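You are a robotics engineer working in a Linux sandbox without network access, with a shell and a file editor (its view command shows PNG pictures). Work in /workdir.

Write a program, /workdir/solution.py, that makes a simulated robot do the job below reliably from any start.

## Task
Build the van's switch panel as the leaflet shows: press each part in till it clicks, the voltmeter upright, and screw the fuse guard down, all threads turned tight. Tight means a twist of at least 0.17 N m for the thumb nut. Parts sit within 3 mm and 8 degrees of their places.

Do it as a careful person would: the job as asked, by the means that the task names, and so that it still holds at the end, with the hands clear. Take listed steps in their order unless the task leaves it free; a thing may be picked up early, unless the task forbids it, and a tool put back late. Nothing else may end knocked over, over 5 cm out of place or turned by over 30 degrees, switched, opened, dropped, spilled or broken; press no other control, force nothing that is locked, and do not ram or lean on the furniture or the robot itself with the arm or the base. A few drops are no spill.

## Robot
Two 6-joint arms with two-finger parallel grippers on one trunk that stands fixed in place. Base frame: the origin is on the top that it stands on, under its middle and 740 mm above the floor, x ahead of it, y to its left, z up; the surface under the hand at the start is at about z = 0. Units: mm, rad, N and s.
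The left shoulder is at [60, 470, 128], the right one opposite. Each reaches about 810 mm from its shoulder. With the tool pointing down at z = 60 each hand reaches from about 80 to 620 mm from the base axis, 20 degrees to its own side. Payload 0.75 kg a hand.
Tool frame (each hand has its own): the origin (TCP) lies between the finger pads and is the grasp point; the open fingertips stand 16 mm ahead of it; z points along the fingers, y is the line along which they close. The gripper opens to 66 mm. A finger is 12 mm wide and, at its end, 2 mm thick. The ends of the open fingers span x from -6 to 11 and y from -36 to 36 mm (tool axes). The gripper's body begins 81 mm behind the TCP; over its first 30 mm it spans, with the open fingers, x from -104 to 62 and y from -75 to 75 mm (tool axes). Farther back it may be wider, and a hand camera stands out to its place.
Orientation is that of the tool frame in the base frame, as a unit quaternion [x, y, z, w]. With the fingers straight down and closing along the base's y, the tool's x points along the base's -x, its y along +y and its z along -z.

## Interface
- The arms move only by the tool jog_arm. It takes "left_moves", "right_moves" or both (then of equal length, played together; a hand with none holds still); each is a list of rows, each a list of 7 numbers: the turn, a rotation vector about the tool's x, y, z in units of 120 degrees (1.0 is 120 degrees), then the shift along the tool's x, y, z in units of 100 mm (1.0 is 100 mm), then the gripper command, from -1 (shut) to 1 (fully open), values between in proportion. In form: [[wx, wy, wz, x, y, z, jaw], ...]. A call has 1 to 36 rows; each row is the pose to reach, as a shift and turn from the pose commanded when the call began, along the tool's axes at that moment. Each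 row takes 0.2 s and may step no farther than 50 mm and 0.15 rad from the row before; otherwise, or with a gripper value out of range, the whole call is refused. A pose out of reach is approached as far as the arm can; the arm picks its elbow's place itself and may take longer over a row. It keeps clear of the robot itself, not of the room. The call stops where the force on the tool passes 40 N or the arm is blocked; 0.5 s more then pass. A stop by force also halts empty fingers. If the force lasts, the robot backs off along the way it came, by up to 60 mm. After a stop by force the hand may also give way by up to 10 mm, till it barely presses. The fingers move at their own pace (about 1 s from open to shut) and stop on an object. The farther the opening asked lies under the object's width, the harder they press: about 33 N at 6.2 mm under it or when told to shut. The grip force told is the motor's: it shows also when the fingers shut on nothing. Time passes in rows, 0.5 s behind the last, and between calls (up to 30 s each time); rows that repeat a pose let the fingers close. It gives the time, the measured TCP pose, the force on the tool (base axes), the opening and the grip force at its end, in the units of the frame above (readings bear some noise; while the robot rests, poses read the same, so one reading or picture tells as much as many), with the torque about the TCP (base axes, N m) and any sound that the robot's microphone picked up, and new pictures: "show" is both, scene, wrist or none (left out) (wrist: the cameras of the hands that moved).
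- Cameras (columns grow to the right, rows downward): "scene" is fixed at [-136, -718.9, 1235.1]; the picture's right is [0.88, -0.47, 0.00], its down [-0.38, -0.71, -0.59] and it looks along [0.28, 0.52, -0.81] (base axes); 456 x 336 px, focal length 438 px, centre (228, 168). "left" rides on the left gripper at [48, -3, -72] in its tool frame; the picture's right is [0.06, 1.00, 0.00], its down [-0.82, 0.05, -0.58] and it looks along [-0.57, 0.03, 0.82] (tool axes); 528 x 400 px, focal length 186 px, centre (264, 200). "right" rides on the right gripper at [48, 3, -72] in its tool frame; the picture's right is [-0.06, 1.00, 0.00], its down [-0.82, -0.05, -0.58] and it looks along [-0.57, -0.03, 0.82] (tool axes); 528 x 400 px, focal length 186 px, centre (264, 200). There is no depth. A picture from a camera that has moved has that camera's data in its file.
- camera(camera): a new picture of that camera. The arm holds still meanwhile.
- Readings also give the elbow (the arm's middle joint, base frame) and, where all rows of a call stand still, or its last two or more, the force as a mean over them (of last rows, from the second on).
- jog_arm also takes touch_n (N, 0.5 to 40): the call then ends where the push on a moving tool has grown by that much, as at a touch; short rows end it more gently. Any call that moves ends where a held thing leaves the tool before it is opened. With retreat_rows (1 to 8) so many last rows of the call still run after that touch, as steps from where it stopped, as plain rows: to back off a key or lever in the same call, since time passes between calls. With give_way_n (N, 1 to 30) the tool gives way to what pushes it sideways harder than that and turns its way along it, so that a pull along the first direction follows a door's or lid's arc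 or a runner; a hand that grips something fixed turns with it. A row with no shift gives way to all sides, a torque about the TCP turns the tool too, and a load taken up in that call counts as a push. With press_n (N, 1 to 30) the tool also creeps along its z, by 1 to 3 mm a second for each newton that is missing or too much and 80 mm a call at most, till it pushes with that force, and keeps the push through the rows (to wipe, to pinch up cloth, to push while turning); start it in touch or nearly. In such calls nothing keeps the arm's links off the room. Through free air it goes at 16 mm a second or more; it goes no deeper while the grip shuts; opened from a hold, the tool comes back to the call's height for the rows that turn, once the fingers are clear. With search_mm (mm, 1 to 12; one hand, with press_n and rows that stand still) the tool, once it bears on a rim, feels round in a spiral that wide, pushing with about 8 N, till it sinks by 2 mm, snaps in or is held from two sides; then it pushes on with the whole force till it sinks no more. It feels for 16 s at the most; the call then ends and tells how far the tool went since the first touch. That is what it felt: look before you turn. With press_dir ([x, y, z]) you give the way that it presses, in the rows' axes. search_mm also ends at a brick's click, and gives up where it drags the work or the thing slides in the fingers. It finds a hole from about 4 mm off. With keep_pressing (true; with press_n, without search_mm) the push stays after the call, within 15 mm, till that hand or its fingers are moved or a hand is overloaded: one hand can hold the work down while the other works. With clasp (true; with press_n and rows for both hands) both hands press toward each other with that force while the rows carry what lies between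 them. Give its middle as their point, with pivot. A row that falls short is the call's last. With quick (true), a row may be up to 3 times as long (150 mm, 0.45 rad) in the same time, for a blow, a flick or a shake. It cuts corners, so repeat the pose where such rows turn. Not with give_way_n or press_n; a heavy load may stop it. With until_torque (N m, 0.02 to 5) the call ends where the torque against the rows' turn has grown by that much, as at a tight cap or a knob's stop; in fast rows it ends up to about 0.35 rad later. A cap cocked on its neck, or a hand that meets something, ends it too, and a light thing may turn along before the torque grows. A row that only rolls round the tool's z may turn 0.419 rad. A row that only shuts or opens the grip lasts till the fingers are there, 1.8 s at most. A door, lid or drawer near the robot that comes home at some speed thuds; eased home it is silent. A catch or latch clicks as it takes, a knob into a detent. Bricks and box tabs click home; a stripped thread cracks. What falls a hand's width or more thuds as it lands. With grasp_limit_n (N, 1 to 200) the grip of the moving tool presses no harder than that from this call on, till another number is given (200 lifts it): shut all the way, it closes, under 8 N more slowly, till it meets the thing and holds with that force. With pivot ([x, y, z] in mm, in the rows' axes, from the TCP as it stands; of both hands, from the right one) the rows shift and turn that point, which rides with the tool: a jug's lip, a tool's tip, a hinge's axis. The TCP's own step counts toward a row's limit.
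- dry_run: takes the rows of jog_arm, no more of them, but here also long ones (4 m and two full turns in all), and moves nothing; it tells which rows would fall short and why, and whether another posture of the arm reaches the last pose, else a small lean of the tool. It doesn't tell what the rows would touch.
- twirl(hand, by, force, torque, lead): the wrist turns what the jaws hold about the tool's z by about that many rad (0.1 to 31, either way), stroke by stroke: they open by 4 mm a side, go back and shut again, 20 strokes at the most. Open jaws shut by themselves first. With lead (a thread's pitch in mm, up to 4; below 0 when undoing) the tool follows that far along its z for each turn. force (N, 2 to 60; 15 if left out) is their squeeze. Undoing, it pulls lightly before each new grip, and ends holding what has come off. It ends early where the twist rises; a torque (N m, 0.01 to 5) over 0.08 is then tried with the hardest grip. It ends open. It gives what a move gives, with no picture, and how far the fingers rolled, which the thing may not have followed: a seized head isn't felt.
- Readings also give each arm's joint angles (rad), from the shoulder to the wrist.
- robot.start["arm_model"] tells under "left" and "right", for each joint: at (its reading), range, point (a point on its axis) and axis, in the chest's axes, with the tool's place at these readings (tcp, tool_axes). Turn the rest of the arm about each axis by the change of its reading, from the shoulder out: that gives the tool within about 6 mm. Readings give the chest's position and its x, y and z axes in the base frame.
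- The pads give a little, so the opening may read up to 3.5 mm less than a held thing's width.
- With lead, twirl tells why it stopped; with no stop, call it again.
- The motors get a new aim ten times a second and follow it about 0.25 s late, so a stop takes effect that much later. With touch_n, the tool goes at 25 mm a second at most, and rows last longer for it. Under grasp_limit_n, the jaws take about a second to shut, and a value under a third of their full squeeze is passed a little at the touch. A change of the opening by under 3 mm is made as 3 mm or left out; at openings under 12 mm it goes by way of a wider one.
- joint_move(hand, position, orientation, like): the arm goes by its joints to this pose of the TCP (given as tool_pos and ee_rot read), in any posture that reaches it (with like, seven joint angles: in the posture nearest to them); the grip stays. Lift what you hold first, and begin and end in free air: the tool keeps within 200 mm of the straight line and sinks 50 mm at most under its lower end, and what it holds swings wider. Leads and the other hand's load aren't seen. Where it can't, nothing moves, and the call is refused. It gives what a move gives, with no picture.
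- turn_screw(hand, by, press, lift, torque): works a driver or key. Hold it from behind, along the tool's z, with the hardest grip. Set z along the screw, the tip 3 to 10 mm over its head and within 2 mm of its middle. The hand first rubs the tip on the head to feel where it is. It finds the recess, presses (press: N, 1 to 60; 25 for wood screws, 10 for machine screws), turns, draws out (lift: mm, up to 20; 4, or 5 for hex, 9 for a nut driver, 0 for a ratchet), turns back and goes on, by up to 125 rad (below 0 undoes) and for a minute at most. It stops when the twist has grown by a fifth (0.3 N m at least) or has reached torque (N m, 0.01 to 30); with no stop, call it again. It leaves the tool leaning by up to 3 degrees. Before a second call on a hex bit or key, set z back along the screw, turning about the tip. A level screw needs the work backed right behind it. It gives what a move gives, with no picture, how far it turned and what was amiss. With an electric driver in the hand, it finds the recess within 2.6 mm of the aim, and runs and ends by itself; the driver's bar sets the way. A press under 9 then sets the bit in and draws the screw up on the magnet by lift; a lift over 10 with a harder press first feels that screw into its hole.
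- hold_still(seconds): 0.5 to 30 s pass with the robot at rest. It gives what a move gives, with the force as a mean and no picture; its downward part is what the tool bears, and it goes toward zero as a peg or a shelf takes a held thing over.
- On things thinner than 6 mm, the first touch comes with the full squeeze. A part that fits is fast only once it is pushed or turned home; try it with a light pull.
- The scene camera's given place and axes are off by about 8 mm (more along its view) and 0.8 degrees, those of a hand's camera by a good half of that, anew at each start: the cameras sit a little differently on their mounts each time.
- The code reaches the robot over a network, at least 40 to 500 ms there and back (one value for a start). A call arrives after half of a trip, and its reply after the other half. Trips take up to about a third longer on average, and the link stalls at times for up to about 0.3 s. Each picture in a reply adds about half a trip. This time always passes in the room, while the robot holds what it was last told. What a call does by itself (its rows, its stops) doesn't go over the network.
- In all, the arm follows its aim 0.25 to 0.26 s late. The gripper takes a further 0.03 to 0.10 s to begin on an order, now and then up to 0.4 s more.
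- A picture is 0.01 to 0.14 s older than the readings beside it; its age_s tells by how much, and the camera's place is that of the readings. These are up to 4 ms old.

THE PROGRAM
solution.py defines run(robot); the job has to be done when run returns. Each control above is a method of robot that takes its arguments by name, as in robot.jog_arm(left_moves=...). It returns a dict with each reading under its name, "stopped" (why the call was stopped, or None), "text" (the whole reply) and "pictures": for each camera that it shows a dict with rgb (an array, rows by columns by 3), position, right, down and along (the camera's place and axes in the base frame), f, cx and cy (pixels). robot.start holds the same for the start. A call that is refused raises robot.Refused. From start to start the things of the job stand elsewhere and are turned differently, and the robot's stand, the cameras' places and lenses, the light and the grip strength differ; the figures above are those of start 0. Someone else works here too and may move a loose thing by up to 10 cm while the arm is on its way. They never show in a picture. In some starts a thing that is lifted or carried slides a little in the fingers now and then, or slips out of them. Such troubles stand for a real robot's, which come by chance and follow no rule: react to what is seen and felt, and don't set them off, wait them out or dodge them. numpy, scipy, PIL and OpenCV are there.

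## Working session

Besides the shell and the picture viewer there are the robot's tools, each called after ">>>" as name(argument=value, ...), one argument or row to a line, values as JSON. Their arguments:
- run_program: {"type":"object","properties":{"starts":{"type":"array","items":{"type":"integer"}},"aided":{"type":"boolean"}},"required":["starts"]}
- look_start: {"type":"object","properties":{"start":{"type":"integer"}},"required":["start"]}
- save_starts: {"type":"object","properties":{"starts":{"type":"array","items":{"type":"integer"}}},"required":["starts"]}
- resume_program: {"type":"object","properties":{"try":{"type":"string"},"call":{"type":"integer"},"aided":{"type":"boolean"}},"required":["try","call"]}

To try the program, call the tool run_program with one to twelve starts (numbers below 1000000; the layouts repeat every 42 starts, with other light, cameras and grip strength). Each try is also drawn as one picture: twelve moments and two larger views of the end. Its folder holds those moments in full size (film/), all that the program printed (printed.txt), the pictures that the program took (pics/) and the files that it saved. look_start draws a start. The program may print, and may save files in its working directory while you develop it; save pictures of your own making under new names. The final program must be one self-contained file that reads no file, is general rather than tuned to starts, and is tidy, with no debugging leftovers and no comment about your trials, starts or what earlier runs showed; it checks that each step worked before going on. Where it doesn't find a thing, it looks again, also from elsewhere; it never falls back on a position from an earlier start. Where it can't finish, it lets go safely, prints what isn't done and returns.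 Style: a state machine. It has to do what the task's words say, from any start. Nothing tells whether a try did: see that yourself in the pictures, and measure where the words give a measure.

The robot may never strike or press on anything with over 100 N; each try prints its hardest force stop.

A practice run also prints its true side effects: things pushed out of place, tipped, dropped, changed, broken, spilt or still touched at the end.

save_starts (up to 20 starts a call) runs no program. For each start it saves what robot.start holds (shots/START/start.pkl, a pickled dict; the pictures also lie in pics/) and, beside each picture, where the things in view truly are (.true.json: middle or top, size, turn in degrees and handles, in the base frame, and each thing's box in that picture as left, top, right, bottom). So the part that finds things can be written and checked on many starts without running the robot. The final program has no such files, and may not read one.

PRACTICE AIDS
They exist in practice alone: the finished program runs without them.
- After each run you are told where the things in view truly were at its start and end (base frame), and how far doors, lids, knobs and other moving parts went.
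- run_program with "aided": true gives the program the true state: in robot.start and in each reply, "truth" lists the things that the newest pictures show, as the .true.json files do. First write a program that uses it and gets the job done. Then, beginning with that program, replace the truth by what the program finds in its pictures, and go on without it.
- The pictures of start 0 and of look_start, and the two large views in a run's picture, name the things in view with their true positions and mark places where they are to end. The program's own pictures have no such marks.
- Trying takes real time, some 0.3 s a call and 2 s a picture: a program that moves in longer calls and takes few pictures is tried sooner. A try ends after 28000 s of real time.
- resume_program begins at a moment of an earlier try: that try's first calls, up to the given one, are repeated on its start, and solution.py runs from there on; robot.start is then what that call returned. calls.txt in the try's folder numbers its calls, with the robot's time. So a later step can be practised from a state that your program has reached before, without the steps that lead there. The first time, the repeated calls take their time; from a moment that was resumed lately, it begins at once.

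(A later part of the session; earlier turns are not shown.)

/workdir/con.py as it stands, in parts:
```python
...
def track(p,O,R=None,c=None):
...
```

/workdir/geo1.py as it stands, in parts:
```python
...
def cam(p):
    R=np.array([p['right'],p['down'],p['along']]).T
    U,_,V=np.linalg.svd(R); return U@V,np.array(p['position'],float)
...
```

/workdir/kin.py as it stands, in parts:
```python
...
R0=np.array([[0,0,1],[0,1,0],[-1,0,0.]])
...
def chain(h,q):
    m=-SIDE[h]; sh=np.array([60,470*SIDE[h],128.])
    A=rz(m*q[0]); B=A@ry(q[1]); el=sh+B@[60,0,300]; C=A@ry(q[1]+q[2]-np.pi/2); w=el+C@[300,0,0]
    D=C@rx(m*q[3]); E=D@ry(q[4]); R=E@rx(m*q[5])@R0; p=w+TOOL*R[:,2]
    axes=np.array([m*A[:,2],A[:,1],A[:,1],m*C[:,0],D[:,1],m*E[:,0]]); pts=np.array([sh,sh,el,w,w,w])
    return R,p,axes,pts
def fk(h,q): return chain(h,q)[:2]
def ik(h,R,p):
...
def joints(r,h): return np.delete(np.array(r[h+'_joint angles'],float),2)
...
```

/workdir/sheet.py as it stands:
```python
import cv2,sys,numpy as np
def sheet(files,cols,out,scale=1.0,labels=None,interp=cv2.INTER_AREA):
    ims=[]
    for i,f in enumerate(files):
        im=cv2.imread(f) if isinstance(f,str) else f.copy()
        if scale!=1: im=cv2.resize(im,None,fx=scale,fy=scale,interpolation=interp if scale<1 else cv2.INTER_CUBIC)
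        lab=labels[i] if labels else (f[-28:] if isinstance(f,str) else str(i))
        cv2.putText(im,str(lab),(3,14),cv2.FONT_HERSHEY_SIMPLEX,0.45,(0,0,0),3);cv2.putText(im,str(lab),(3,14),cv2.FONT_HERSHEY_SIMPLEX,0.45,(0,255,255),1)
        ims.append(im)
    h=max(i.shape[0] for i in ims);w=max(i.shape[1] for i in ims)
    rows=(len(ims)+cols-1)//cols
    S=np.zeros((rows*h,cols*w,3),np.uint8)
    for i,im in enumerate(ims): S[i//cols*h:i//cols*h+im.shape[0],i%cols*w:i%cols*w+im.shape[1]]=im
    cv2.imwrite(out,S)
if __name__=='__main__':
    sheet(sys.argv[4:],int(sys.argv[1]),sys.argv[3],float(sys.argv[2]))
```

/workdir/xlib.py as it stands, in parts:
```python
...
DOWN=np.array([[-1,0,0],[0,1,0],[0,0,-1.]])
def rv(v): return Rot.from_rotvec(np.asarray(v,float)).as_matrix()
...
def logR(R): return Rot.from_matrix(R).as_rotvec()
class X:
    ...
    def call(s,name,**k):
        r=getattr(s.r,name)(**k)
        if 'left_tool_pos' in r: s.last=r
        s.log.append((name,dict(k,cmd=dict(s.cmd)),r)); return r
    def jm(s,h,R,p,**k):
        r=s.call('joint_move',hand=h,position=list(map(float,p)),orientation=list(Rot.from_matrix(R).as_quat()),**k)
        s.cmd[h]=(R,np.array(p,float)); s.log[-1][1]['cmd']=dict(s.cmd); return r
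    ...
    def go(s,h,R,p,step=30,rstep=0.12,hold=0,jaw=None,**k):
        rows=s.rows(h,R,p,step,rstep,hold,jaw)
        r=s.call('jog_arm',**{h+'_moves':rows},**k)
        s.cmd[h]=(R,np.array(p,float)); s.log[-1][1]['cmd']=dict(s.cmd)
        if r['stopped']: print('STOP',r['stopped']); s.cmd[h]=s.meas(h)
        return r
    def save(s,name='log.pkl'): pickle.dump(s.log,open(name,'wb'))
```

```bash
cd /workdir; cat > cal2.py <<'E'
import pickle,numpy as np,kin,con
from con import *
from scipy.optimize import least_squares
from scipy.spatial.transform import Rotation as Rot
np.set_printoptions(linewidth=200,suppress=True,precision=2)
runs=['006_start0','006_start1','006_start4','006_start10']
D={r:pickle.load(open(f'runs/{r}/track.pkl','rb')) for r in runs}
for r in runs:
  for h in('left','right'):
    T=[t for t in D[r] if t['h']==h]
    X=[]
    for t in T:
        Rm=Rot.from_quat(t['r'][h+'_ee_rot']).as_matrix(); pm=np.array(t['r'][h+'_tool_pos']); Rc,c=cam(t['p'])
        X.append((kin.joints(t['r'],h),Rm,pm,Rm.T@Rc,Rm.T@(c-pm),t['R'],t['c'],Rc,c))
    A=np.vstack([np.c_[x[1],np.eye(3)] for x in X]); b=np.concatenate([x[8]-x[2] for x in X]); s=np.linalg.lstsq(A,b,rcond=None)[0]
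    Rk=Rot.from_matrix([x[3] for x in X]); 
    print(r,h,'mount+base',s,(A@s-b).std().round(2),'rot std',np.degrees((Rk.mean().inv()*Rk).as_rotvec().std(0)), 'fk-pm',np.std([kin.fk(h,x[0])[1]-x[2] for x in X],0))
    if r==runs[0] and h=='left':
        for x in X[:8]: print('    ',x[0],x[4],np.degrees(logR(Rk.mean().as_matrix().T@x[3])))
    Rk=Rk.mean().as_matrix(); ck=np.mean([x[4] for x in X],0)
    def res(v,mode):
        out=[]
        for q,Rm,pm,Rk1,ck1,Rt,ct,Rc0,c0 in X:
            R,p,ax,pt=kin.chain(h,q); dq=v[:6].copy(); dq[5]=0
            R2,p2=kin.fk(h,q+np.radians(dq))
            if mode!=2: dR=R2@R.T; p2=pm+p2-p; R2=dR@Rm
            Rc=R2@rv(np.radians(v[6:9]))@(Rk if mode else Rk1); c=p2+R2@((ck if mode else ck1)+v[9:12])+v[12:15]
            out.append(np.r_[np.degrees(logR(Rc.T@Rt))*2,ct-c])
        return np.r_[np.ravel(out),v*.02]
    for mode in(0,1,2):
        s=least_squares(res,np.zeros(15),args=(mode,),loss='soft_l1')
        print('  dq',s.x[:5],'camrot',s.x[6:9],'campos',s.x[9:12],'O',s.x[12:15],'rms',s.fun[:-15].reshape(-1,6).std(0)/[2,2,2,1,1,1])
E
python3 cal2.py
```

```text
006_start0 left mount+base [ 47.49  -2.82 -71.37  -0.87  -1.21   1.2 ] 0.15 rot std [0.06 0.04 0.05] fk-pm [0.27 0.25 0.33]
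     [0.92 0.39 1.01 0.   1.77 0.92] [ 48.33  -4.03 -72.43] [-0.01 -0.02 -0.13]
     [0.87 0.34 1.34 0.   1.48 0.97] [ 48.54  -3.95 -72.73] [ 0.15 -0.02  0.02]
     [ 0.96  0.49  0.93  0.    1.76 -0.23] [ 46.52  -4.06 -72.44] [ 0.08 -0.03 -0.02]
     [ 0.89  0.43  1.03  0.    1.72 -0.78] [ 46.21  -3.48 -72.6 ] [-0.07  0.01 -0.03]
     [ 0.96  0.15  1.77  0.2   0.84 -2.63] [ 47.65  -1.21 -71.92] [-0.07  0.05  0.01]
     [ 0.9   0.27  1.39 -0.    1.5  -0.86] [ 46.02  -3.46 -72.55] [ 0.02  0.02 -0.  ]
     [0.94 0.54 0.85 0.   1.77 0.82] [ 48.43  -3.91 -72.75] [0.05 0.   0.04]
     [ 0.96  0.38  1.18  0.    1.61 -0.44] [ 46.59  -4.04 -72.53] [-0.01 -0.    0.06]
  dq [-0.18 -0.34  0.04  0.8  -0.64] camrot [-0.07  0.48 -1.84] campos [-1.48 -0.87  1.11] O [-0.98  2.3  -3.65] rms [0.07 0.06 0.05 0.27 0.33 0.34]
  dq [-0.16 -0.31 -0.05  0.82 -0.6 ] camrot [-0.08  0.48 -1.86] campos [-1.38 -0.24  2.27] O [-1.74  1.32 -2.64] rms [0.08 0.07 0.07 0.24 0.28 0.3 ]
  dq [-0.17 -0.35  0.03  0.82 -0.64] camrot [-0.1   0.42 -1.9 ] campos [-1.39 -0.34  2.3 ] O [-1.95  1.52 -2.29] rms [0.09 0.07 0.08 0.39 0.3  0.47]
006_start0 right mount+base [ 47.47   2.82 -71.57  -0.73   0.77  -0.03] 0.17 rot std [0.06 0.06 0.04] fk-pm [0.3  0.22 0.33]
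  dq [ 0.21 -0.07  0.05 -0.77  0.46] camrot [-0.    0.02  0.89] campos [-5.31 -0.33  5.36] O [ 1.35  0.76 -2.15] rms [0.18 0.14 0.1  0.7  0.53 0.62]
  dq [ 0.18 -0.09  0.08 -0.76  0.49] camrot [-0.01  0.    0.87] campos [-5.63 -0.69  5.36] O [ 0.58  1.77 -2.25] rms [0.19 0.14 0.11 0.69 0.52 0.58]
  dq [ 0.16 -0.15  0.15 -0.75  0.48] camrot [-0.02 -0.04  0.9 ] campos [-5.68 -0.64  5.44] O [ 0.34  1.75 -2.07] rms [0.18 0.13 0.12 0.75 0.56 0.69]
006_start1 left mount+base [ 47.54  -2.8  -71.66   1.51   0.12   0.91] 0.15 rot std [0.07 0.08 0.07] fk-pm [0.3  0.27 0.33]
  dq [ 1.23 -0.32  0.17 -3.73 -1.04] camrot [ 0.01 -0.05  3.92] campos [ 3.49 -2.64 -6.46] O [-4.15 -3.32 -6.52] rms [0.09 0.08 0.09 0.41 0.36 0.47]
  dq [ 1.21 -0.34  0.26 -3.77 -1.01] camrot [ 0.04 -0.08  3.94] campos [ 3.96 -3.14 -5.59] O [-2.76 -3.63 -5.29] rms [0.11 0.09 0.1  0.42 0.37 0.49]
  dq [ 1.27 -0.38  0.21 -3.77 -0.94] camrot [ 0.04 -0.15  3.84] campos [ 3.82 -3.33 -5.31] O [-2.58 -3.07 -5.32] rms [0.1  0.08 0.11 0.46 0.45 0.53]
006_start1 right mount+base [ 47.5    2.92 -71.47  -0.07  -1.08   0.14] 0.16 rot std [0.08 0.07 0.05] fk-pm [0.31 0.23 0.33]
  dq [ 0.44 -0.36  0.25 -1.23  1.32] camrot [ 0.26  0.47 -0.92] campos [-2.3  -0.07 -0.7 ] O [ 5.97  2.43 -1.48] rms [0.23 0.16 0.08 0.87 0.82 0.72]
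  dq [ 0.45 -0.34  0.25 -1.15  1.26] camrot [ 0.29  0.46 -0.91] campos [-2.36  0.41 -0.55] O [ 6.01  1.11 -1.15] rms [0.24 0.17 0.1  0.85 0.84 0.72]
  dq [ 0.38 -0.46  0.36 -1.16  1.25] camrot [ 0.27  0.42 -0.92] campos [-2.34  0.27 -0.52] O [ 5.65  1.45 -1.37] rms [0.25 0.17 0.11 0.9  0.76 0.72]
006_start4 left mount+base [ 47.5   -2.83 -71.51  -1.12  -1.04   1.11] 0.14 rot std [0.04 0.05 0.04] fk-pm [0.31 0.28 0.32]
  dq [-0.15 -0.44  0.34  0.51 -0.72] camrot [-0.13  0.2   2.83] campos [-3.04  6.59  6.63] O [-0.12  1.02 -3.85] rms [0.1  0.04 0.04 0.4  0.25 0.25]
  dq [-0.18 -0.42  0.25  0.49 -0.65] camrot [-0.12  0.19  2.86] campos [-3.12  7.25  7.66] O [-1.49 -0.09 -3.11] rms [0.11 0.05 0.06 0.4  0.25 0.24]
  dq [-0.12 -0.53  0.34  0.5  -0.62] camrot [-0.12  0.16  2.76] campos [-3.23  7.18  8.03] O [-1.07  0.16 -3.07] rms [0.11 0.07 0.04 0.48 0.25 0.39]
006_start4 right mount+base [ 47.5    2.88 -71.52  -0.55   0.93   0.09] 0.13 rot std [0.04 0.04 0.05] fk-pm [0.27 0.27 0.32]
  dq [-0.08 -0.15 -0.08  0.55 -0.65] camrot [-0.12  0.26  2.15] campos [-0.22  1.1  -5.7 ] O [-1.98 -1.2  -3.99] rms [0.16 0.16 0.16 0.65 0.55 0.62]
  dq [-0.14 -0.14 -0.08  0.56 -0.7 ] camrot [-0.12  0.27  2.1 ] campos [-0.14  0.64 -5.59] O [-2.98 -0.12 -3.75] rms [0.17 0.17 0.17 0.63 0.57 0.67]
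  dq [-0.08 -0.25 -0.02  0.57 -0.65] camrot [-0.09  0.22  2.19] campos [-0.23  0.7  -5.5 ] O [-2.61 -0.32 -4.1 ] rms [0.17 0.17 0.18 0.71 0.57 0.65]
006_start10 left mount+base [ 47.49  -2.84 -71.44   1.1    0.23   0.93] 0.16 rot std [0.09 0.08 0.07] fk-pm [0.31 0.29 0.5 ]
  dq [-0.42 -0.13 -0.18  1.58  1.19] camrot [-0.12 -0.21  2.09] campos [ 2.99 -0.25 -2.58] O [ 2.3   2.04 -5.35] rms [0.17 0.16 0.15 0.57 0.58 0.76]
  dq [-0.4  -0.08 -0.19  1.66  1.21] camrot [-0.14 -0.22  2.08] campos [ 3.11 -0.61 -1.72] O [ 3.66  2.55 -4.08] rms [0.16 0.15 0.16 0.6  0.58 0.75]
  dq [-0.41 -0.13 -0.15  1.67  1.23] camrot [-0.15 -0.27  2.06] campos [ 3.15 -0.67 -1.77] O [ 3.51  2.61 -4.38] rms [0.16 0.16 0.15 0.62 0.57 0.89]
006_start10 right mount+base [ 47.52   2.84 -71.51  -0.02  -0.83   0.06] 0.18 rot std [0.08 0.08 0.07] fk-pm [0.26 0.3  0.37]
  dq [ 0.81 -0.02 -0.08 -2.58  1.49] camrot [-0.16  0.03 -1.56] campos [-2.27 -4.01  2.66] O [ 4.05  4.14 -1.99] rms [0.16 0.12 0.09 0.72 0.48 0.38]
  dq [ 0.82  0.01 -0.07 -2.51  1.49] camrot [-0.15 -0.   -1.56] campos [-2.34 -3.71  2.76] O [ 4.2   3.17 -1.59] rms [0.16 0.13 0.1  0.75 0.42 0.39]
  dq [ 0.81 -0.06 -0.05 -2.52  1.56] camrot [-0.14 -0.06 -1.53] campos [-2.42 -3.72  2.85] O [ 4.1   3.2  -1.91] rms [0.18 0.13 0.1  0.78 0.45 0.44]
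```

```bash
cd /workdir; cat > cal3.py <<'E'
import pickle,numpy as np,kin,con
from con import *
from scipy.optimize import least_squares
from scipy.spatial.transform import Rotation as Rot
np.set_printoptions(linewidth=200,suppress=True,precision=2)
runs=['006_start0','006_start1','006_start4','006_start10']
D={r:pickle.load(open(f'runs/{r}/track.pkl','rb')) for r in runs}
for r in runs:
  for h in('left','right'):
    T=[t for t in D[r] if t['h']==h]; X=[]; qp=None
    for t in T:
        Rm=Rot.from_quat(t['r'][h+'_ee_rot']).as_matrix(); Rc,c=cam(t['p']); q=kin.joints(t['r'],h)
        X.append((q,Rm.T@Rc,t['R'],t['c'],Rc,c,np.tanh((q-qp)/.02) if qp is not None else 0*q,t['H'])); qp=q
    X=X[2:]
    Rk=Rot.from_matrix([x[1] for x in X]).mean().as_matrix(); ck=np.array([47.5,-2.85*kin.SIDE[h],-71.5])
    def res(v,mode):
        out=[]
        for q,_,Rt,ct,Rc0,c0,sg,H in X:
            R,p,ax,pt=kin.chain(h,q); dq=v[:6].copy(); dq[5]=0
            if mode&1: dq+=v[15:21]*sg
            if mode&2:
                g=np.array([0,0,-1.]); el=pt[2]; w=pt[3]
                tq=lambda i,P,m:ax[i]@np.cross(P-pt[i],g*m)/1000
                hand=p-R[:,2]*120
                dq[1]+=v[21]*(tq(1,(pt[1]+el)/2,8)+tq(1,(el+w)/2,8)+tq(1,hand,9)); dq[2]+=v[22]*(tq(2,(el+w)/2,8)+tq(2,hand,9))
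                dq[3]+=v[23]*tq(3,hand,9); dq[4]+=v[24]*tq(4,hand,9)
            Rm=Rc0@Rk.T; pm=c0-Rm@ck
            R2,p2=kin.fk(h,q+np.radians(dq)); dR=R2@R.T; p2=pm+p2-p; R2=dR@Rm
            Rc=R2@rv(np.radians(v[6:9]))@Rk; c=p2+R2@(ck+v[9:12])+v[12:15]
            out.append(np.r_[np.degrees(logR(Rc.T@Rt))*3,ct-c])
        return np.r_[np.ravel(out),v*.02]
    print(r,h,'Rk',Rk.T.round(4).tolist() if r==runs[0] else '')
    for mode in(0,1,3):
        s=least_squares(res,np.zeros(25),args=(mode,),loss='soft_l1')
        print('  dq',s.x[:5],'O',s.x[12:15],'play',s.x[15:21],'flex',s.x[21:],'rms',s.fun[:-25].reshape(-1,6).std(0)/[3,3,3,1,1,1])
E
python3 cal3.py
```

```text
006_start0 left Rk [[0.0597, 0.9982, 0.0004], [-0.8167, 0.0491, -0.5749], [-0.5739, 0.034, 0.8182]]
  dq [-0.19 -0.32  0.07  0.8  -0.69] O [-1.03  2.38 -3.14] play [0. 0. 0. 0. 0. 0.] flex [0. 0. 0. 0.] rms [0.07 0.06 0.04 0.28 0.34 0.35]
  dq [-0.18 -0.31  0.09  0.8  -0.71] O [-1.    2.43 -3.08] play [-0.02 -0.01 -0.02 -0.01 -0.01  0.01] flex [0. 0. 0. 0.] rms [0.07 0.06 0.05 0.27 0.31 0.35]
  dq [-0.19 -0.33  0.21  0.8  -0.7 ] O [-1.03  2.41 -3.14] play [-0.02 -0.01 -0.02 -0.02 -0.01  0.01] flex [ 0.   -0.03 -0.09  0.1 ] rms [0.07 0.06 0.05 0.27 0.31 0.35]
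006_start0 right Rk [[-0.0595, 0.9982, 0.0002], [-0.8168, -0.0486, -0.5749], [-0.5739, -0.0344, 0.8182]]
  dq [ 0.24  0.   -0.02 -0.79  0.47] O [ 1.39  0.41 -1.97] play [0. 0. 0. 0. 0. 0.] flex [0. 0. 0. 0.] rms [0.17 0.12 0.08 0.66 0.52 0.52]
  dq [ 0.23 -0.06  0.04 -0.79  0.48] O [ 1.46  0.7  -2.26] play [ 0.01 -0.01 -0.05  0.01 -0.03  0.01] flex [0. 0. 0. 0.] rms [0.17 0.12 0.09 0.66 0.48 0.51]
  dq [ 0.22 -0.33  0.68 -0.8   0.52] O [ 1.63  1.18 -2.6 ] play [ 0.01 -0.03 -0.06  0.01 -0.03  0.01] flex [ 0.02 -0.15  0.2   0.15] rms [0.16 0.12 0.09 0.66 0.47 0.5 ]
006_start1 left Rk 
  dq [ 1.22 -0.32  0.17 -3.75 -1.02] O [-4.23 -3.43 -6.44] play [0. 0. 0. 0. 0. 0.] flex [0. 0. 0. 0.] rms [0.09 0.07 0.09 0.42 0.36 0.47]
  dq [ 1.24 -0.29  0.17 -3.75 -1.05] O [-4.21 -3.24 -6.24] play [-0.02 -0.01 -0.02 -0.01 -0.02 -0.  ] flex [0. 0. 0. 0.] rms [0.09 0.07 0.09 0.41 0.33 0.47]
  dq [ 1.21 -0.31  2.03 -3.75 -1.03] O [-4.31 -3.57 -6.86] play [-0.02 -0.03 -0.05 -0.02 -0.04 -0.  ] flex [-0.   -0.48 -0.14 -0.02] rms [0.09 0.07 0.07 0.41 0.3  0.46]
006_start1 right Rk 
  dq [ 0.46 -0.35  0.26 -1.21  1.3 ] O [ 6.07  2.3  -1.24] play [0. 0. 0. 0. 0. 0.] flex [0. 0. 0. 0.] rms [0.22 0.16 0.09 0.81 0.81 0.7 ]
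  dq [ 0.44 -0.35  0.26 -1.21  1.3 ] O [ 5.95  2.38 -1.33] play [ 0.   -0.04 -0.03  0.01 -0.02 -0.02] flex [0. 0. 0. 0.] rms [0.23 0.15 0.09 0.8  0.81 0.69]
  dq [ 0.46 -0.55 -2.1  -1.23  1.25] O [ 6.21  2.43 -0.75] play [ 0.01 -0.03 -0.03  0.04 -0.01 -0.02] flex [ 0.02  0.64  0.53 -0.17] rms [0.23 0.15 0.1  0.81 0.75 0.58]
006_start4 left Rk 
  dq [-0.14 -0.42  0.43  0.52 -0.82] O [-0.01  1.14 -3.09] play [0. 0. 0. 0. 0. 0.] flex [0. 0. 0. 0.] rms [0.08 0.04 0.04 0.31 0.24 0.25]
  dq [-0.14 -0.44  0.47  0.51 -0.84] O [ 0.02  1.06 -3.19] play [-0.01 -0.01 -0.02 -0.01 -0.   -0.  ] flex [0. 0. 0. 0.] rms [0.08 0.04 0.04 0.31 0.2  0.24]
  dq [-0.1  -0.78  1.68  0.51 -0.75] O [ 0.67  0.64 -4.02] play [-0.01 -0.02 -0.03 -0.01 -0.01 -0.01] flex [ 0.02 -0.3   0.09  0.07] rms [0.08 0.04 0.04 0.3  0.2  0.22]
006_start4 right Rk 
  dq [-0.09 -0.13 -0.06  0.53 -0.68] O [-2.11 -1.16 -3.73] play [0. 0. 0. 0. 0. 0.] flex [0. 0. 0. 0.] rms [0.16 0.15 0.16 0.66 0.58 0.61]
  dq [-0.1  -0.14 -0.05  0.53 -0.69] O [-2.12 -1.12 -3.81] play [ 0.   -0.01 -0.02  0.04 -0.   -0.02] flex [0. 0. 0. 0.] rms [0.16 0.15 0.15 0.66 0.57 0.61]
  dq [-0.1   0.34  3.28  0.54 -0.75] O [-2.41 -1.45 -3.36] play [-0.01  0.   -0.03  0.02 -0.03 -0.02] flex [-0.05 -0.88 -0.27 -0.47] rms [0.15 0.16 0.11 0.63 0.59 0.57]
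006_start10 left Rk 
  dq [-0.51 -0.08 -0.12  1.57  1.1 ] O [ 1.54  1.69 -4.48] play [0. 0. 0. 0. 0. 0.] flex [0. 0. 0. 0.] rms [0.16 0.15 0.14 0.6  0.62 0.72]
  dq [-0.52 -0.03 -0.19  1.56  1.13] O [ 1.41  1.85 -4.23] play [ 0.   -0.    0.02 -0.02 -0.04  0.  ] flex [0. 0. 0. 0.] rms [0.15 0.15 0.13 0.61 0.61 0.72]
  dq [-0.52 -0.07  0.36  1.56  1.14] O [ 1.4   1.79 -4.58] play [ 0.   -0.01  0.02 -0.05 -0.04  0.  ] flex [ 0.   -0.14 -0.3   0.06] rms [0.15 0.15 0.13 0.62 0.59 0.73]
006_start10 right Rk 
  dq [ 0.75 -0.01 -0.12 -2.59  1.51] O [ 3.64  4.37 -2.07] play [0. 0. 0. 0. 0. 0.] flex [0. 0. 0. 0.] rms [0.16 0.12 0.08 0.72 0.49 0.4 ]
  dq [ 0.77 -0.08 -0.04 -2.6   1.48] O [ 3.93  4.5  -2.29] play [-0.02 -0.01 -0.05 -0.02 -0.03 -0.01] flex [0. 0. 0. 0.] rms [0.16 0.12 0.08 0.72 0.42 0.38]
  dq [ 0.8  -0.37  0.09 -2.6   1.51] O [ 4.38  4.77 -2.68] play [-0.01 -0.03 -0.06 -0.01 -0.03 -0.  ] flex [ 0.03 -0.01  0.19 -0.02] rms [0.15 0.12 0.08 0.73 0.41 0.37]
```

```bash
cd /workdir
cat > solution.py <<'E'
import sys,os
sys.path.insert(0,'/workdir')
from xlib import *
import kin
def run(robot):
    x=X(robot)
    x.jm('right',DOWN,[250,-400,240]); x.jm('left',DOWN,[250,400,240])
    def goq(qs,tag,hold=0,**k):
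        mv={}
        for h,q in qs.items():
            R,p=kin.fk(h,q); R0,p0=x.cmd[h]
            mv[h+'_moves']=[list(logR(R0.T@R)/np.radians(120))+list(R0.T@(p-p0)/100)+[1]]*(1+hold); x.cmd[h]=(R,p)
        r=x.call('jog_arm',**mv,**k); x.log[-1][1].update(tag=tag,q=qs); return r
    for pl,pr in(([294,90,130],[374,-150,110]),([250,380,100],[220,-350,100])):
        x.go('left',DOWN,pl); x.go('right',DOWN,pr)
        q0={h:kin.ik(h,*x.cmd[h])[0] for h in kin.SIDE}
        for a in list(np.arange(0,2.1,.25))+list(np.arange(1.75,-2.1,-.25))+list(np.arange(-1.75,1.1,.25)):
            goq({h:q+np.radians(a) for h,q in q0.items()},a)
        for t in(.5,1,2,5,10,20):
            x.call('hold_still',seconds=t); x.log[-1][1].update(tag=100+t,q=x.log[-2][1]['q'])
        for a in(-3,3,-3,0):
            goq({h:q+np.radians(a) for h,q in q0.items()},a)
    x.go('left',DOWN,[230,0,120],jaw=-1); x.go('left',DOWN,[230,0,50])
    for z in list(range(40,-20,-4))+list(range(-16,44,4)):
        r=x.go('left',DOWN,[230,0,z]); print(z,r['left_tool_pos'],r['left_ft_force'],r['left_opening'],r['stopped'])
        if r['stopped']: break
    x.go('left',DOWN,[230,0,120])
    x.save()
E

```

```text
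(no output)
```

>>> run_program(
  starts=[0],
)

```text
start 0: the program crashed; ended at 85 s after 48 calls; force stops 0; side effects: none; picture: runs/007_start0/film.png
truly, at the start (base frame, mm): fuse guard middle [406.0, -302.0, 18.0], turned 93.0 degrees; rocker module middle [180.0, 392.0, 17.0], turned 173.0 degrees; rocker module middle [196.0, 271.0, 21.0], turned -17.0 degrees; rocker module middle [175.0, 180.0, 16.0], turned -172.0 degrees; rocker module middle [374.0, 304.0, 21.0], turned 13.0 degrees; blade fuse middle [411.0, 255.0, 12.0], turned 69.0 degrees; blade fuse middle [434.0, 398.0, 12.0], turned 173.0 degrees; blade fuse middle [237.0, 407.0, 12.0], turned 142.0 degrees; blade fuse middle [320.0, 323.0, 12.0], turned 8.0 degrees; voltmeter middle [216.0, -268.0, 26.0], turned -161.0 degrees; charging module middle [503.0, -289.0, 17.0], turned -89.0 degrees; outlet module middle [199.0, -198.0, 26.0], turned 79.0 degrees; dimmer knob middle [326.0, -374.0, 17.0], turned -8.0 degrees; thumb nut middle [345.0, -316.0, 16.0], turned 87.0 degrees; thumb nut middle [286.0, -456.0, 12.0], turned -33.0 degrees; switch console middle [340.0, -20.0, 45.0], turned -90.0 degrees
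truly, at the end (base frame, mm): fuse guard middle [406.0, -302.0, 18.0], turned 93.0 degrees; rocker module middle [180.0, 392.0, 17.0], turned 173.0 degrees; rocker module middle [196.0, 271.0, 21.0], turned -17.0 degrees; rocker module middle [175.0, 180.0, 16.0], turned -172.0 degrees; rocker module middle [374.0, 304.0, 21.0], turned 13.0 degrees; blade fuse middle [411.0, 255.0, 12.0], turned 69.0 degrees; blade fuse middle [434.0, 398.0, 12.0], turned 173.0 degrees; blade fuse middle [237.0, 407.0, 12.0], turned 142.0 degrees; blade fuse middle [320.0, 323.0, 12.0], turned 8.0 degrees; charging module middle [503.0, -289.0, 17.0], turned -89.0 degrees; outlet module middle [199.0, -198.0, 26.0], turned 79.0 degrees; dimmer knob middle [326.0, -374.0, 17.0], turned -8.0 degrees; thumb nut middle [345.0, -316.0, 16.0], turned 87.0 degrees; thumb nut middle [286.0, -456.0, 12.0], turned -33.0 degrees; switch console middle [340.0, -20.0, 45.0], turned -90.0 degrees; switch kit board middle [330.0, -20.0, 11.0], turned -90.0 degrees
Traceback (most recent call last):
  File "solution.py", line 22, in run
    goq({h:q+np.radians(a) for h,q in q0.items()},a)
    ~~~^^^^^^^^^^^^^^^^^^^^^^^^^^^^^^^^^^^^^^^^^^^^^
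  File "solution.py", line 13, in goq
    r=x.call('jog_arm',**mv,**k); x.log[-1][1].update(tag=tag,q=qs); return r
  File "/workdir/xlib.py", line 15, in call
    r=getattr(s.r,name)(**k)
Refused: row 1 steps farther than a row can; nothing moved
```

```bash
cd /workdir; python3 - <<'E'
s=open('solution.py').read()
s=s.replace("mv[h+'_moves']=[list(logR(R0.T@R)/np.radians(120))+list(R0.T@(p-p0)/100)+[1]]*(1+hold)","mv[h+'_moves']=[list(logR(R0.T@R)/np.radians(120)*u)+list(R0.T@(p-p0)/100*u)+[1] for u in np.arange(1,hold+2)/(hold+1)]")
s=s.replace("""for a in(-3,3,-3,0):
            goq({h:q+np.radians(a) for h,q in q0.items()},a)""","""for a in(-2,2,-2,0):
            goq({h:q+np.radians(a) for h,q in q0.items()},a,hold=4)""")
open('solution.py','w').write(s)
E
```

```text
(no output)
```

>>> run_program(
  starts=[0],
  aided=true,
)

```text
start 0: the program ran to its end; ended at 196 s after 115 calls; force stops 1, the hardest at 46 N; side effects: none; picture: runs/008_start0/film.png
truly, at the start (base frame, mm): fuse guard middle [406.0, -302.0, 18.0], turned 93.0 degrees; rocker module middle [180.0, 392.0, 17.0], turned 173.0 degrees; rocker module middle [196.0, 271.0, 21.0], turned -17.0 degrees; rocker module middle [175.0, 180.0, 16.0], turned -172.0 degrees; rocker module middle [374.0, 304.0, 21.0], turned 13.0 degrees; blade fuse middle [411.0, 255.0, 12.0], turned 69.0 degrees; blade fuse middle [434.0, 398.0, 12.0], turned 173.0 degrees; blade fuse middle [237.0, 407.0, 12.0], turned 142.0 degrees; blade fuse middle [320.0, 323.0, 12.0], turned 8.0 degrees; voltmeter middle [216.0, -268.0, 26.0], turned -161.0 degrees; charging module middle [503.0, -289.0, 17.0], turned -89.0 degrees; outlet module middle [199.0, -198.0, 26.0], turned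 79.0 degrees; dimmer knob middle [326.0, -374.0, 17.0], turned -8.0 degrees; thumb nut middle [345.0, -316.0, 16.0], turned 87.0 degrees; thumb nut middle [286.0, -456.0, 12.0], turned -33.0 degrees; switch console middle [340.0, -20.0, 45.0], turned -90.0 degrees
truly, at the end (base frame, mm): fuse guard middle [406.0, -302.0, 18.0], turned 93.0 degrees; rocker module middle [180.0, 392.0, 17.0], turned 173.0 degrees; rocker module middle [196.0, 271.0, 21.0], turned -17.0 degrees; rocker module middle [175.0, 180.0, 16.0], turned -173.0 degrees; rocker module middle [374.0, 304.0, 21.0], turned 13.0 degrees; blade fuse middle [412.0, 255.0, 12.0], turned 69.0 degrees; blade fuse middle [434.0, 398.0, 12.0], turned 173.0 degrees; blade fuse middle [237.0, 407.0, 12.0], turned 142.0 degrees; blade fuse middle [320.0, 323.0, 12.0], turned 8.0 degrees; voltmeter middle [216.0, -268.0, 26.0], turned -161.0 degrees; charging module middle [503.0, -289.0, 17.0], turned -89.0 degrees; outlet module middle [199.0, -198.0, 26.0], turned 79.0 degrees; dimmer knob middle [326.0, -374.0, 17.0], turned -8.0 degrees; thumb nut middle [345.0, -316.0, 16.0], turned 87.0 degrees; thumb nut middle [286.0, -457.0, 12.0], turned -33.0 degrees; switch console middle [340.0, -20.0, 45.0], turned -90.0 degrees
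40 [232.1, 0.9, 34.6] [0.3, -0.2, 0.9] 0.0 None
36 [231.2, 1.4, 29.8] [0.0, -0.8, 1.0] 0.0 None
32 [231.2, 1.2, 26.3] [0.1, -0.7, 0.0] 0.0 None
28 [231.2, 1.7, 23.6] [-0.1, 0.6, 8.2] 0.0 None
24 [231.2, 1.7, 23.6] [-1.4, 3.4, 12.9] 0.0 None
20 [231.3, 0.7, 23.6] [-1.7, 5.1, 16.4] 0.0 None
16 [231.6, 0.3, 23.6] [-1.7, 6.0, 18.9] 0.0 None
12 [231.9, -0.9, 23.6] [-2.4, 7.5, 21.1] 0.0 None
8 [232.0, -1.2, 23.5] [-2.6, 9.1, 26.3] 0.0 None
4 [232.0, -1.1, 23.5] [-3.0, 11.5, 30.9] 0.0 None
0 [232.0, -1.1, 23.5] [-5.1, 15.0, 35.6] 0.0 None
STOP stopped in row 1 (left hand): the force on the tool passed its limit at 46 N (the readings are from after the stop); the commanded pose is now the measured one
-4 [230.9, -2.3, 23.9] [-1.0, 0.9, 0.5] 0.0 stopped in row 1 (left hand): the force on the tool passed its limit at 46 N (the readings are from after the stop); the commanded pose is now the measured one
```

```bash
cd /workdir; cat > plot.py <<'E'
import cv2,numpy as np
def plot(series,w=380,h=260,title=''):
    im=np.full((h,w,3),255,np.uint8); al=np.vstack([np.c_[a,b] for a,b in series]); lo,hi=al.min(0),al.max(0); sp=np.maximum(hi-lo,1e-6)
    T=lambda a,b:np.c_[35+(np.array(a)-lo[0])/sp[0]*(w-45),h-20-(np.array(b)-lo[1])/sp[1]*(h-40)].astype(np.int32)
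    for i,(a,b) in enumerate(series):
        c=[(200,0,0),(0,0,200),(0,140,0),(0,140,200),(160,0,160),(0,0,0)][i%6]; P=T(a,b); cv2.polylines(im,[P],False,c,1,cv2.LINE_AA)
        for p in P: cv2.circle(im,tuple(map(int,p)),2,c,-1)
    for v in np.linspace(lo[1],hi[1],5): cv2.putText(im,'%.3g'%v,(0,int(T([0],[v])[0,1])),0,.33,(0,0,0))
    for v in np.linspace(lo[0],hi[0],5): cv2.putText(im,'%.3g'%v,(int(T([v],[0])[0,0])-10,h-4),0,.33,(0,0,0))
    return im
E
R=$(ls -d runs/*start0 | tail -1); cat $R/printed.txt; python3 - $R <<'E'
import pickle,sys,numpy as np,kin
from plot import plot
from sheet import sheet
np.set_printoptions(linewidth=200,suppress=True,precision=2)
L=[(k,r) for n,k,r in pickle.load(open(sys.argv[1]+'/log.pkl','rb')) if k and 'tag' in k]
n=len(L)//2; ims=[]
for j in range(6):
    ser=[]
    for part in(L[:n],L[n:]):
        for h in('left','right'):
            P=[(k['tag'],np.degrees(k['q'][h]-kin.joints(r,h))[j]) for k,r in part[:-10]]
            ser.append(np.array(P).T)
    ims.append(plot(ser,520,380))
sheet(ims,3,'view/a.png')
for k,r in L[n-11:n]+L[-11:]: print(k['tag'],r['t'],np.degrees(k['q']['left']-kin.joints(r,'left')),np.degrees(k['q']['right']-kin.joints(r,'right')),r['left_tool_pos'])
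E
```

```text
40 [232.1, 0.9, 34.6] [0.3, -0.2, 0.9] 0.0 None
36 [231.2, 1.4, 29.8] [0.0, -0.8, 1.0] 0.0 None
32 [231.2, 1.2, 26.3] [0.1, -0.7, 0.0] 0.0 None
28 [231.2, 1.7, 23.6] [-0.1, 0.6, 8.2] 0.0 None
24 [231.2, 1.7, 23.6] [-1.4, 3.4, 12.9] 0.0 None
20 [231.3, 0.7, 23.6] [-1.7, 5.1, 16.4] 0.0 None
16 [231.6, 0.3, 23.6] [-1.7, 6.0, 18.9] 0.0 None
12 [231.9, -0.9, 23.6] [-2.4, 7.5, 21.1] 0.0 None
8 [232.0, -1.2, 23.5] [-2.6, 9.1, 26.3] 0.0 None
4 [232.0, -1.1, 23.5] [-3.0, 11.5, 30.9] 0.0 None
0 [232.0, -1.1, 23.5] [-5.1, 15.0, 35.6] 0.0 None
STOP stopped in row 1 (left hand): the force on the tool passed its limit at 46 N (the readings are from after the stop); the commanded pose is now the measured one
-4 [230.9, -2.3, 23.9] [-1.0, 0.9, 0.5] 0.0 stopped in row 1 (left hand): the force on the tool passed its limit at 46 N (the readings are from after the stop); the commanded pose is now the measured one
1.0 42.2 [ 0.3  -0.3  -0.16  0.03  0.11  0.48] [ 0.13 -0.69 -0.2   0.03  0.09  0.02] [282.3, 92.9, 114.5]
100.5 43.4 [ 0.3  -0.3  -0.16  0.03  0.11  0.48] [ 0.13 -0.69 -0.2   0.03  0.09  0.02] [282.0, 93.0, 114.1]
101 45.1 [ 0.3  -0.3  -0.21  0.03  0.11  0.48] [ 0.13 -0.69 -0.2   0.03  0.09  0.02] [281.7, 93.1, 114.0]
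102 47.7 [ 0.3  -0.41 -0.21  0.03  0.22  0.48] [ 0.13 -0.69 -0.32  0.03  0.09  0.02] [281.2, 93.2, 113.4]
105 53.4 [ 0.19 -0.41 -0.33  0.03  0.22  0.48] [ 0.02 -0.75 -0.32  0.03  0.09 -0.04] [280.8, 93.6, 112.5]
110 64.1 [ 0.19 -0.53 -0.56  0.03  0.22  0.36] [ 0.02 -0.75 -0.43  0.03  0.03 -0.04] [280.1, 93.6, 111.2]
120 84.8 [ 0.07 -0.58 -0.73  0.03  0.34  0.36] [-0.04 -0.87 -0.43  0.03  0.03 -0.15] [279.5, 94.0, 109.6]
-2 86.4 [-0.12 -1.92 -0.92 -0.4  -0.14  0.17] [-0.23 -1.97 -0.63 -0.28 -0.27 -0.17] [316.6, 92.2, 136.9]
2 88.1 [-0.01 -0.62  0.16  0.22  0.31  0.16] [ 0.22 -0.27 -0.23 -0.01  0.29  0.45] [267.9, 92.3, 101.3]
-2 89.8 [-0.23 -1.98 -0.75 -0.11 -0.37 -0.35] [-0.35 -1.86 -1.26 -0.11  0.01 -0.35] [317.2, 91.9, 136.9]
0 91.5 [ 0.16 -0.32 -0.24  0.    0.14  0.39] [ 0.16 -0.26 -0.4   0.17  0.52  0.34] [294.7, 91.8, 126.4]
1.0 130.0 [-0.07 -0.5   0.09  0.03  0.41 -0.07] [ 0.4  -0.12 -0.03  0.03 -0.03  0.4 ] [239.5, 377.7, 90.3]
100.5 131.2 [-0.07 -0.5   0.09  0.03  0.41 -0.07] [ 0.4  -0.12 -0.03  0.03 -0.14  0.4 ] [239.3, 377.8, 90.1]
101 132.8 [-0.07 -0.5  -0.02  0.03  0.41  0.05] [ 0.28 -0.12 -0.14  0.03 -0.14  0.4 ] [239.0, 377.9, 89.9]
102 135.5 [-0.07 -0.5  -0.08  0.03  0.41  0.05] [ 0.28 -0.12 -0.14  0.03 -0.14  0.4 ] [238.5, 378.0, 89.6]
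105 141.2 [ 0.05 -0.5  -0.19  0.03  0.41  0.05] [ 0.28 -0.12 -0.26  0.03 -0.14  0.28] [238.0, 378.2, 89.1]
110 151.9 [ 0.05 -0.5  -0.31  0.03  0.41  0.05] [ 0.17 -0.12 -0.26  0.03 -0.14  0.28] [237.1, 378.8, 88.4]
120 172.5 [ 0.05 -0.5  -0.42 -0.09  0.41  0.16] [ 0.17 -0.12 -0.37  0.08 -0.14  0.17] [236.6, 379.1, 88.0]
-2 174.4 [-0.26 -0.93 -0.79 -0.11  0.1   0.03] [-0.02 -0.89 -0.96 -0.28  0.18  0.15] [268.1, 385.6, 110.1]
2 176.1 [ 0.47 -0.59  0.12  0.11  0.55  0.47] [ 0.08 -0.21  0.06  0.11  0.17  0.2 ] [228.2, 377.9, 82.5]
-2 177.8 [-0.26 -0.93 -1.13 -0.22 -0.07 -0.37] [-0.54 -1.29 -0.68 -0.11 -0.05 -0.71] [266.0, 386.3, 108.5]
0 179.5 [-0.15 -0.42 -0.1   0.29  0.32 -0.15] [ 0.26 -0.43  0.18  0.11 -0.05  0.37] [250.1, 380.1, 97.9]
```

View /workdir/view/a.png

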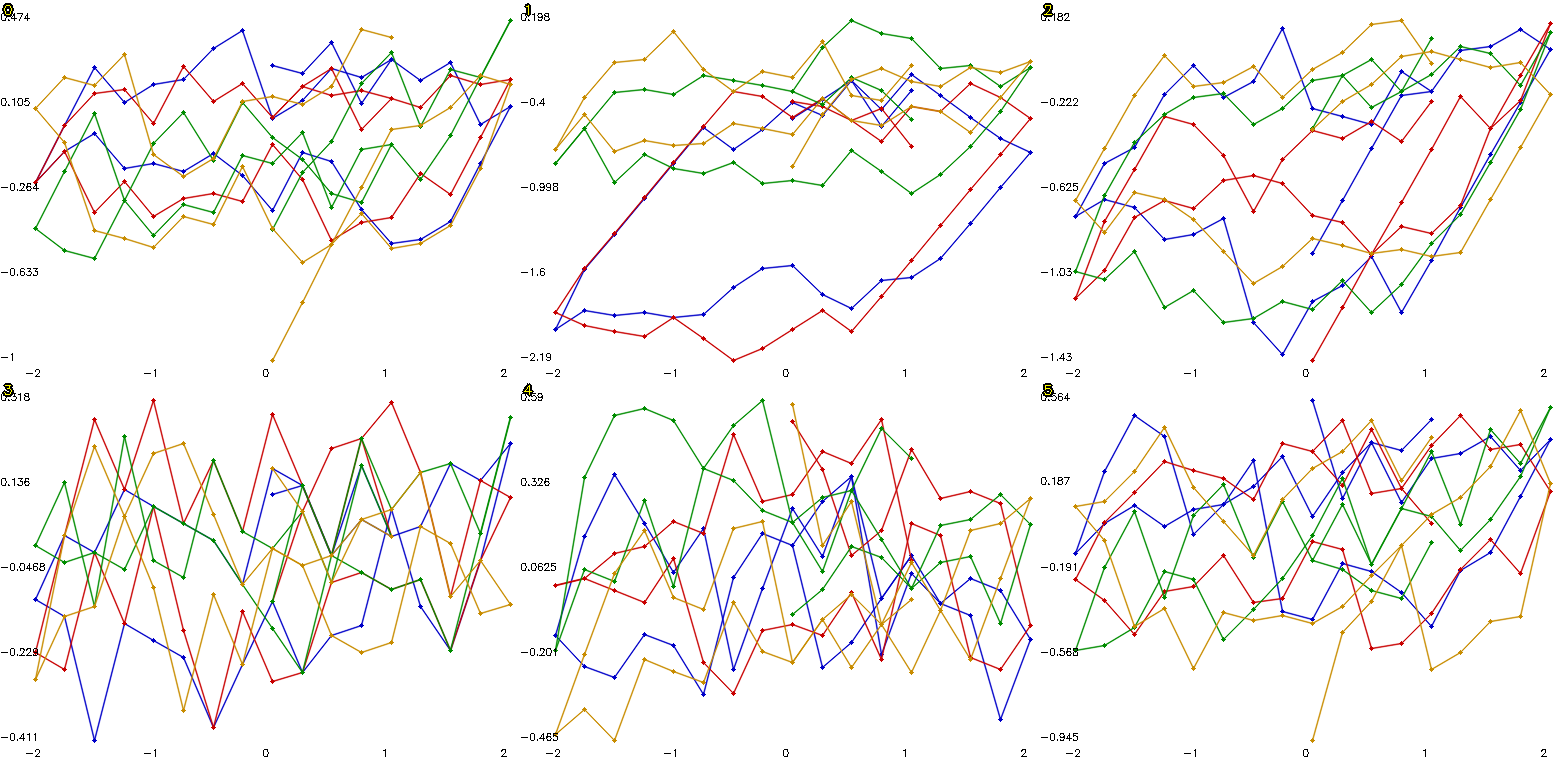

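```bash
cd /workdir; python3 - runs/008_start0 <<'E'
import pickle,sys,numpy as np,kin
from xlib import *
np.set_printoptions(linewidth=200,suppress=True,precision=2)
L=[(k,r) for n,k,r in pickle.load(open(sys.argv[1]+'/log.pkl','rb')) if k and 'tag' in k]
for k,r in L[:37]:
    h='left'; R,p=k['cmd'][h]; Rm=Rot.from_quat(r[h+'_ee_rot']).as_matrix()
    print('%5.2f'%k['tag'],r['t'],np.degrees(kin.joints(r,h)-L[0][0]['q'][h]),'p-cmd',np.array(r[h+'_tool_pos'])-p,np.degrees(logR(Rm@R.T)),r[h+'_ft_force'])
E
```

```text
 0.00 10.2 [-0.28  0.5   0.93 -0.11 -0.14 -0.56] p-cmd [-0.2  5.2 -8.5] [ 1.15  0.57 -0.23] [-0.9, 1.6, -0.6]
 0.25 11.0 [ 0.01  0.61  0.93  0.11 -0.02  0.12] p-cmd [ 0.94  3.73 -5.79] [0.75 0.2  0.17] [-0.4, 0.8, 0.5]
 0.50 11.9 [0.12 0.73 0.93 0.52 0.15 0.12] p-cmd [ 1.79  2.73 -3.82] [0.34 0.18 0.12] [-0.2, 0.0, 1.1]
 0.75 12.8 [0.64 1.18 0.93 0.69 0.95 0.64] p-cmd [ 0.24  2.58 -4.19] [ 0.73  0.28 -0.06] [-0.4, 0.1, 0.3]
 1.00 13.7 [0.7  1.18 1.16 0.97 0.95 0.7 ] p-cmd [ 1.1   1.79 -1.9 ] [0.21 0.15 0.01] [0.6, -0.9, 1.2]
 1.25 14.6 [1.04 1.58 1.21 1.2  1.29 0.93] p-cmd [ 1.77  1.55 -2.74] [ 0.25  0.03 -0.05] [0.3, -0.8, 0.3]
 1.50 15.5 [1.21 1.99 1.44 1.32 1.46 1.1 ] p-cmd [ 2.03  1.18 -3.22] [ 0.4   0.03 -0.  ] [0.9, -1.3, 1.7]
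 1.75 16.3 [1.73 2.39 1.61 1.6  1.75 1.5 ] p-cmd [ 1.1   0.67 -3.74] [ 0.53  0.04 -0.18] [-0.2, 1.0, 1.6]
 2.00 17.2 [1.9  2.73 1.96 1.78 2.15 1.61] p-cmd [ 0.98  1.21 -4.4 ] [ 0.67  0.17 -0.25] [0.1, 1.0, -0.6]
 1.75 18.1 [1.9  2.73 1.96 1.78 2.15 1.61] p-cmd [-2.6   1.87 -7.64] [ 1.22  0.73 -0.19] [-1.1, 0.1, -0.6]
 1.50 19.0 [1.9  2.73 1.96 1.72 1.58 1.61] p-cmd [ -4.57   0.88 -10.92] [ 1.42  0.85 -0.24] [-0.5, -0.9, 0.1]
 1.25 20.1 [1.73 2.73 1.96 1.38 1.29 1.44] p-cmd [ -5.63   1.55 -14.04] [ 1.73  1.19 -0.18] [0.9, -1.6, 0.2]
 1.00 20.9 [1.5  2.62 1.96 0.92 0.89 1.44] p-cmd [ -5.7    2.39 -16.2 ] [ 2.15  1.08 -0.13] [1.1, -2.2, -0.5]
 0.75 21.8 [1.1  2.39 1.96 0.92 0.78 1.04] p-cmd [ -6.26   3.78 -18.29] [2.46 1.54 0.05] [-0.8, -0.5, -1.1]
 0.50 22.7 [0.64 2.33 1.44 0.69 0.66 0.7 ] p-cmd [ -4.51   4.03 -18.12] [2.41 1.56 0.11] [-0.4, -0.1, -1.3]
 0.25 23.6 [0.35 1.99 1.33 0.52 0.49 0.41] p-cmd [ -4.66   4.83 -18.19] [2.47 1.69 0.17] [0.7, -0.8, -1.5]
 0.00 24.5 [ 0.35  1.53  1.16  0.11 -0.14  0.41] p-cmd [ -4.9   3.6 -17.5] [2.06 1.37 0.23] [0.8, -0.5, -0.7]
-0.25 25.4 [-0.05  1.3   1.16  0.   -0.43  0.12] p-cmd [ -5.33   4.12 -18.45] [2.11 1.52 0.29] [0.6, -0.3, -0.4]
-0.50 26.3 [-0.39  1.18  0.76 -0.11 -0.54 -0.79] p-cmd [ -4.86   4.2  -19.83] [ 2.27  1.78 -0.23] [0.1, -0.5, -1.3]
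-0.75 27.1 [-0.56  1.13  0.01 -0.52 -0.43 -0.85] p-cmd [ -4.17   3.04 -18.45] [ 2.31  1.7  -0.18] [0.3, -0.1, -1.2]
-1.00 28.1 [-0.85  0.9  -0.16 -0.8  -0.83 -1.08] p-cmd [ -3.78   3.33 -19.31] [ 2.46  1.75 -0.12] [0.1, -0.6, -1.7]
-1.25 29.0 [-1.08  0.61 -0.39 -1.09 -1.11 -1.25] p-cmd [ -4.08   2.78 -19.4 ] [ 2.38  1.68 -0.18] [-0.6, 0.5, -1.3]
-1.50 29.9 [-1.48  0.38 -0.79 -1.09 -1.23 -1.6 ] p-cmd [ -3.46   2.38 -19.13] [ 2.28  1.74 -0.02] [0.2, -0.8, -0.9]
-1.75 30.8 [-1.65  0.09 -1.08 -1.6  -1.51 -1.77] p-cmd [ -3.03   2.24 -18.5 ] [ 2.19  1.56 -0.08] [0.4, -1.4, -0.4]
-2.00 31.6 [-1.77 -0.02 -1.25 -1.89 -1.86 -1.88] p-cmd [ -3.89   1.56 -20.1 ] [ 2.43  1.62 -0.14] [0.6, -0.2, -1.2]
-1.75 32.5 [-1.77 -0.19 -1.25 -1.78 -1.92 -2.  ] p-cmd [ -0.03   1.34 -15.2 ] [ 1.62  0.87 -0.2 ] [0.6, -1.9, -0.3]
-1.50 33.4 [-1.77 -0.19 -1.08 -1.49 -1.86 -2.  ] p-cmd [  1.54   1.68 -12.53] [ 1.14  0.71 -0.14] [2.3, -1.4, 0.9]
-1.25 34.3 [-1.37 -0.19 -1.08 -1.38 -1.46 -1.65] p-cmd [ 1.52  1.38 -9.2 ] [ 1.    0.31 -0.3 ] [1.5, -1.4, 0.4]
-1.00 35.1 [-1.19 -0.19 -0.96 -1.09 -1.06 -0.97] p-cmd [ 1.32  1.23 -6.61] [0.73 0.38 0.21] [1.3, -1.1, 0.3]
-0.75 36.0 [-0.97 -0.19 -0.56 -0.8  -0.94 -0.85] p-cmd [ 1.53  1.54 -5.35] [0.36 0.22 0.16] [0.9, -1.3, 0.0]
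-0.50 36.9 [-0.85  0.21 -0.39 -0.52 -0.25 -0.68] p-cmd [ 1.64  2.8  -5.93] [0.89 0.53 0.22] [-0.2, 0.6, 0.1]
-0.25 37.8 [-0.68  0.32 -0.39 -0.17 -0.25 -0.56] p-cmd [ 2.37  1.62 -3.55] [0.39 0.26 0.17] [0.4, -0.1, 0.4]
 0.00 38.6 [-0.05  0.38  0.24 -0.17 -0.25 -0.05] p-cmd [ 0.9  1.2 -4. ] [0.46 0.   0.  ] [1.3, -1.5, 0.5]
 0.25 39.5 [0.12 0.73 0.53 0.11 0.15 0.01] p-cmd [ 0.84  1.93 -4.59] [ 0.63  0.2  -0.06] [0.9, 0.7, 0.1]
 0.50 40.4 [0.24 0.73 0.81 0.52 0.15 0.12] p-cmd [ 1.49  1.83 -3.22] [0.23 0.07 0.01] [0.7, 0.3, 1.7]
 0.75 41.3 [0.52 1.3  0.81 0.57 0.78 0.41] p-cmd [ 1.24  2.18 -4.29] [ 0.62  0.28 -0.05] [0.1, 0.6, 0.1]
 1.00 42.2 [0.7  1.3  1.16 0.97 0.89 0.52] p-cmd [ 2.1   1.59 -2.9 ] [ 0.2   0.04 -0.22] [0.9, 0.5, 1.2]
```

```bash
cd /workdir; cat > solution.py <<'E'
import sys,os
sys.path.insert(0,'/workdir')
from xlib import *
import kin
def run(robot):
    x=X(robot)
    x.jm('right',DOWN,[250,-400,240]); x.jm('left',DOWN,[250,400,240])
    def goq(qs,tag,hold=0,**k):
        mv={}
        for h,q in qs.items():
            R,p=kin.fk(h,q); R0,p0=x.cmd[h]
            mv[h+'_moves']=[list(logR(R0.T@R)/np.radians(120)*u)+list(R0.T@(p-p0)/100*u)+[1] for u in np.arange(1,hold+2)/(hold+1)]; x.cmd[h]=(R,p)
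        r=x.call('jog_arm',**mv,**k); x.log[-1][1].update(tag=tag,q=qs); return r
    pl,pr=[294,90,130],[374,-150,110]
    x.go('left',DOWN,pl); x.go('right',DOWN,pr)
    q0={h:kin.ik(h,*x.cmd[h])[0] for h in kin.SIDE}
    for j in (0,1,2,4):
        e=np.eye(6)[j]
        for a in list(np.arange(0,2.41,.06))+list(np.arange(2.34,-.01,-.06)):
            goq({h:q+np.radians(a)*e for h,q in q0.items()},(j,a))
    for i in range(10): goq(q0,(9,i))
    for rep in range(3):
      for a in(-2,0):
        goq({h:q+np.radians(a) for h,q in q0.items()},(8,a),hold=4)
    x.save()
E

```

```text
(no output)
```

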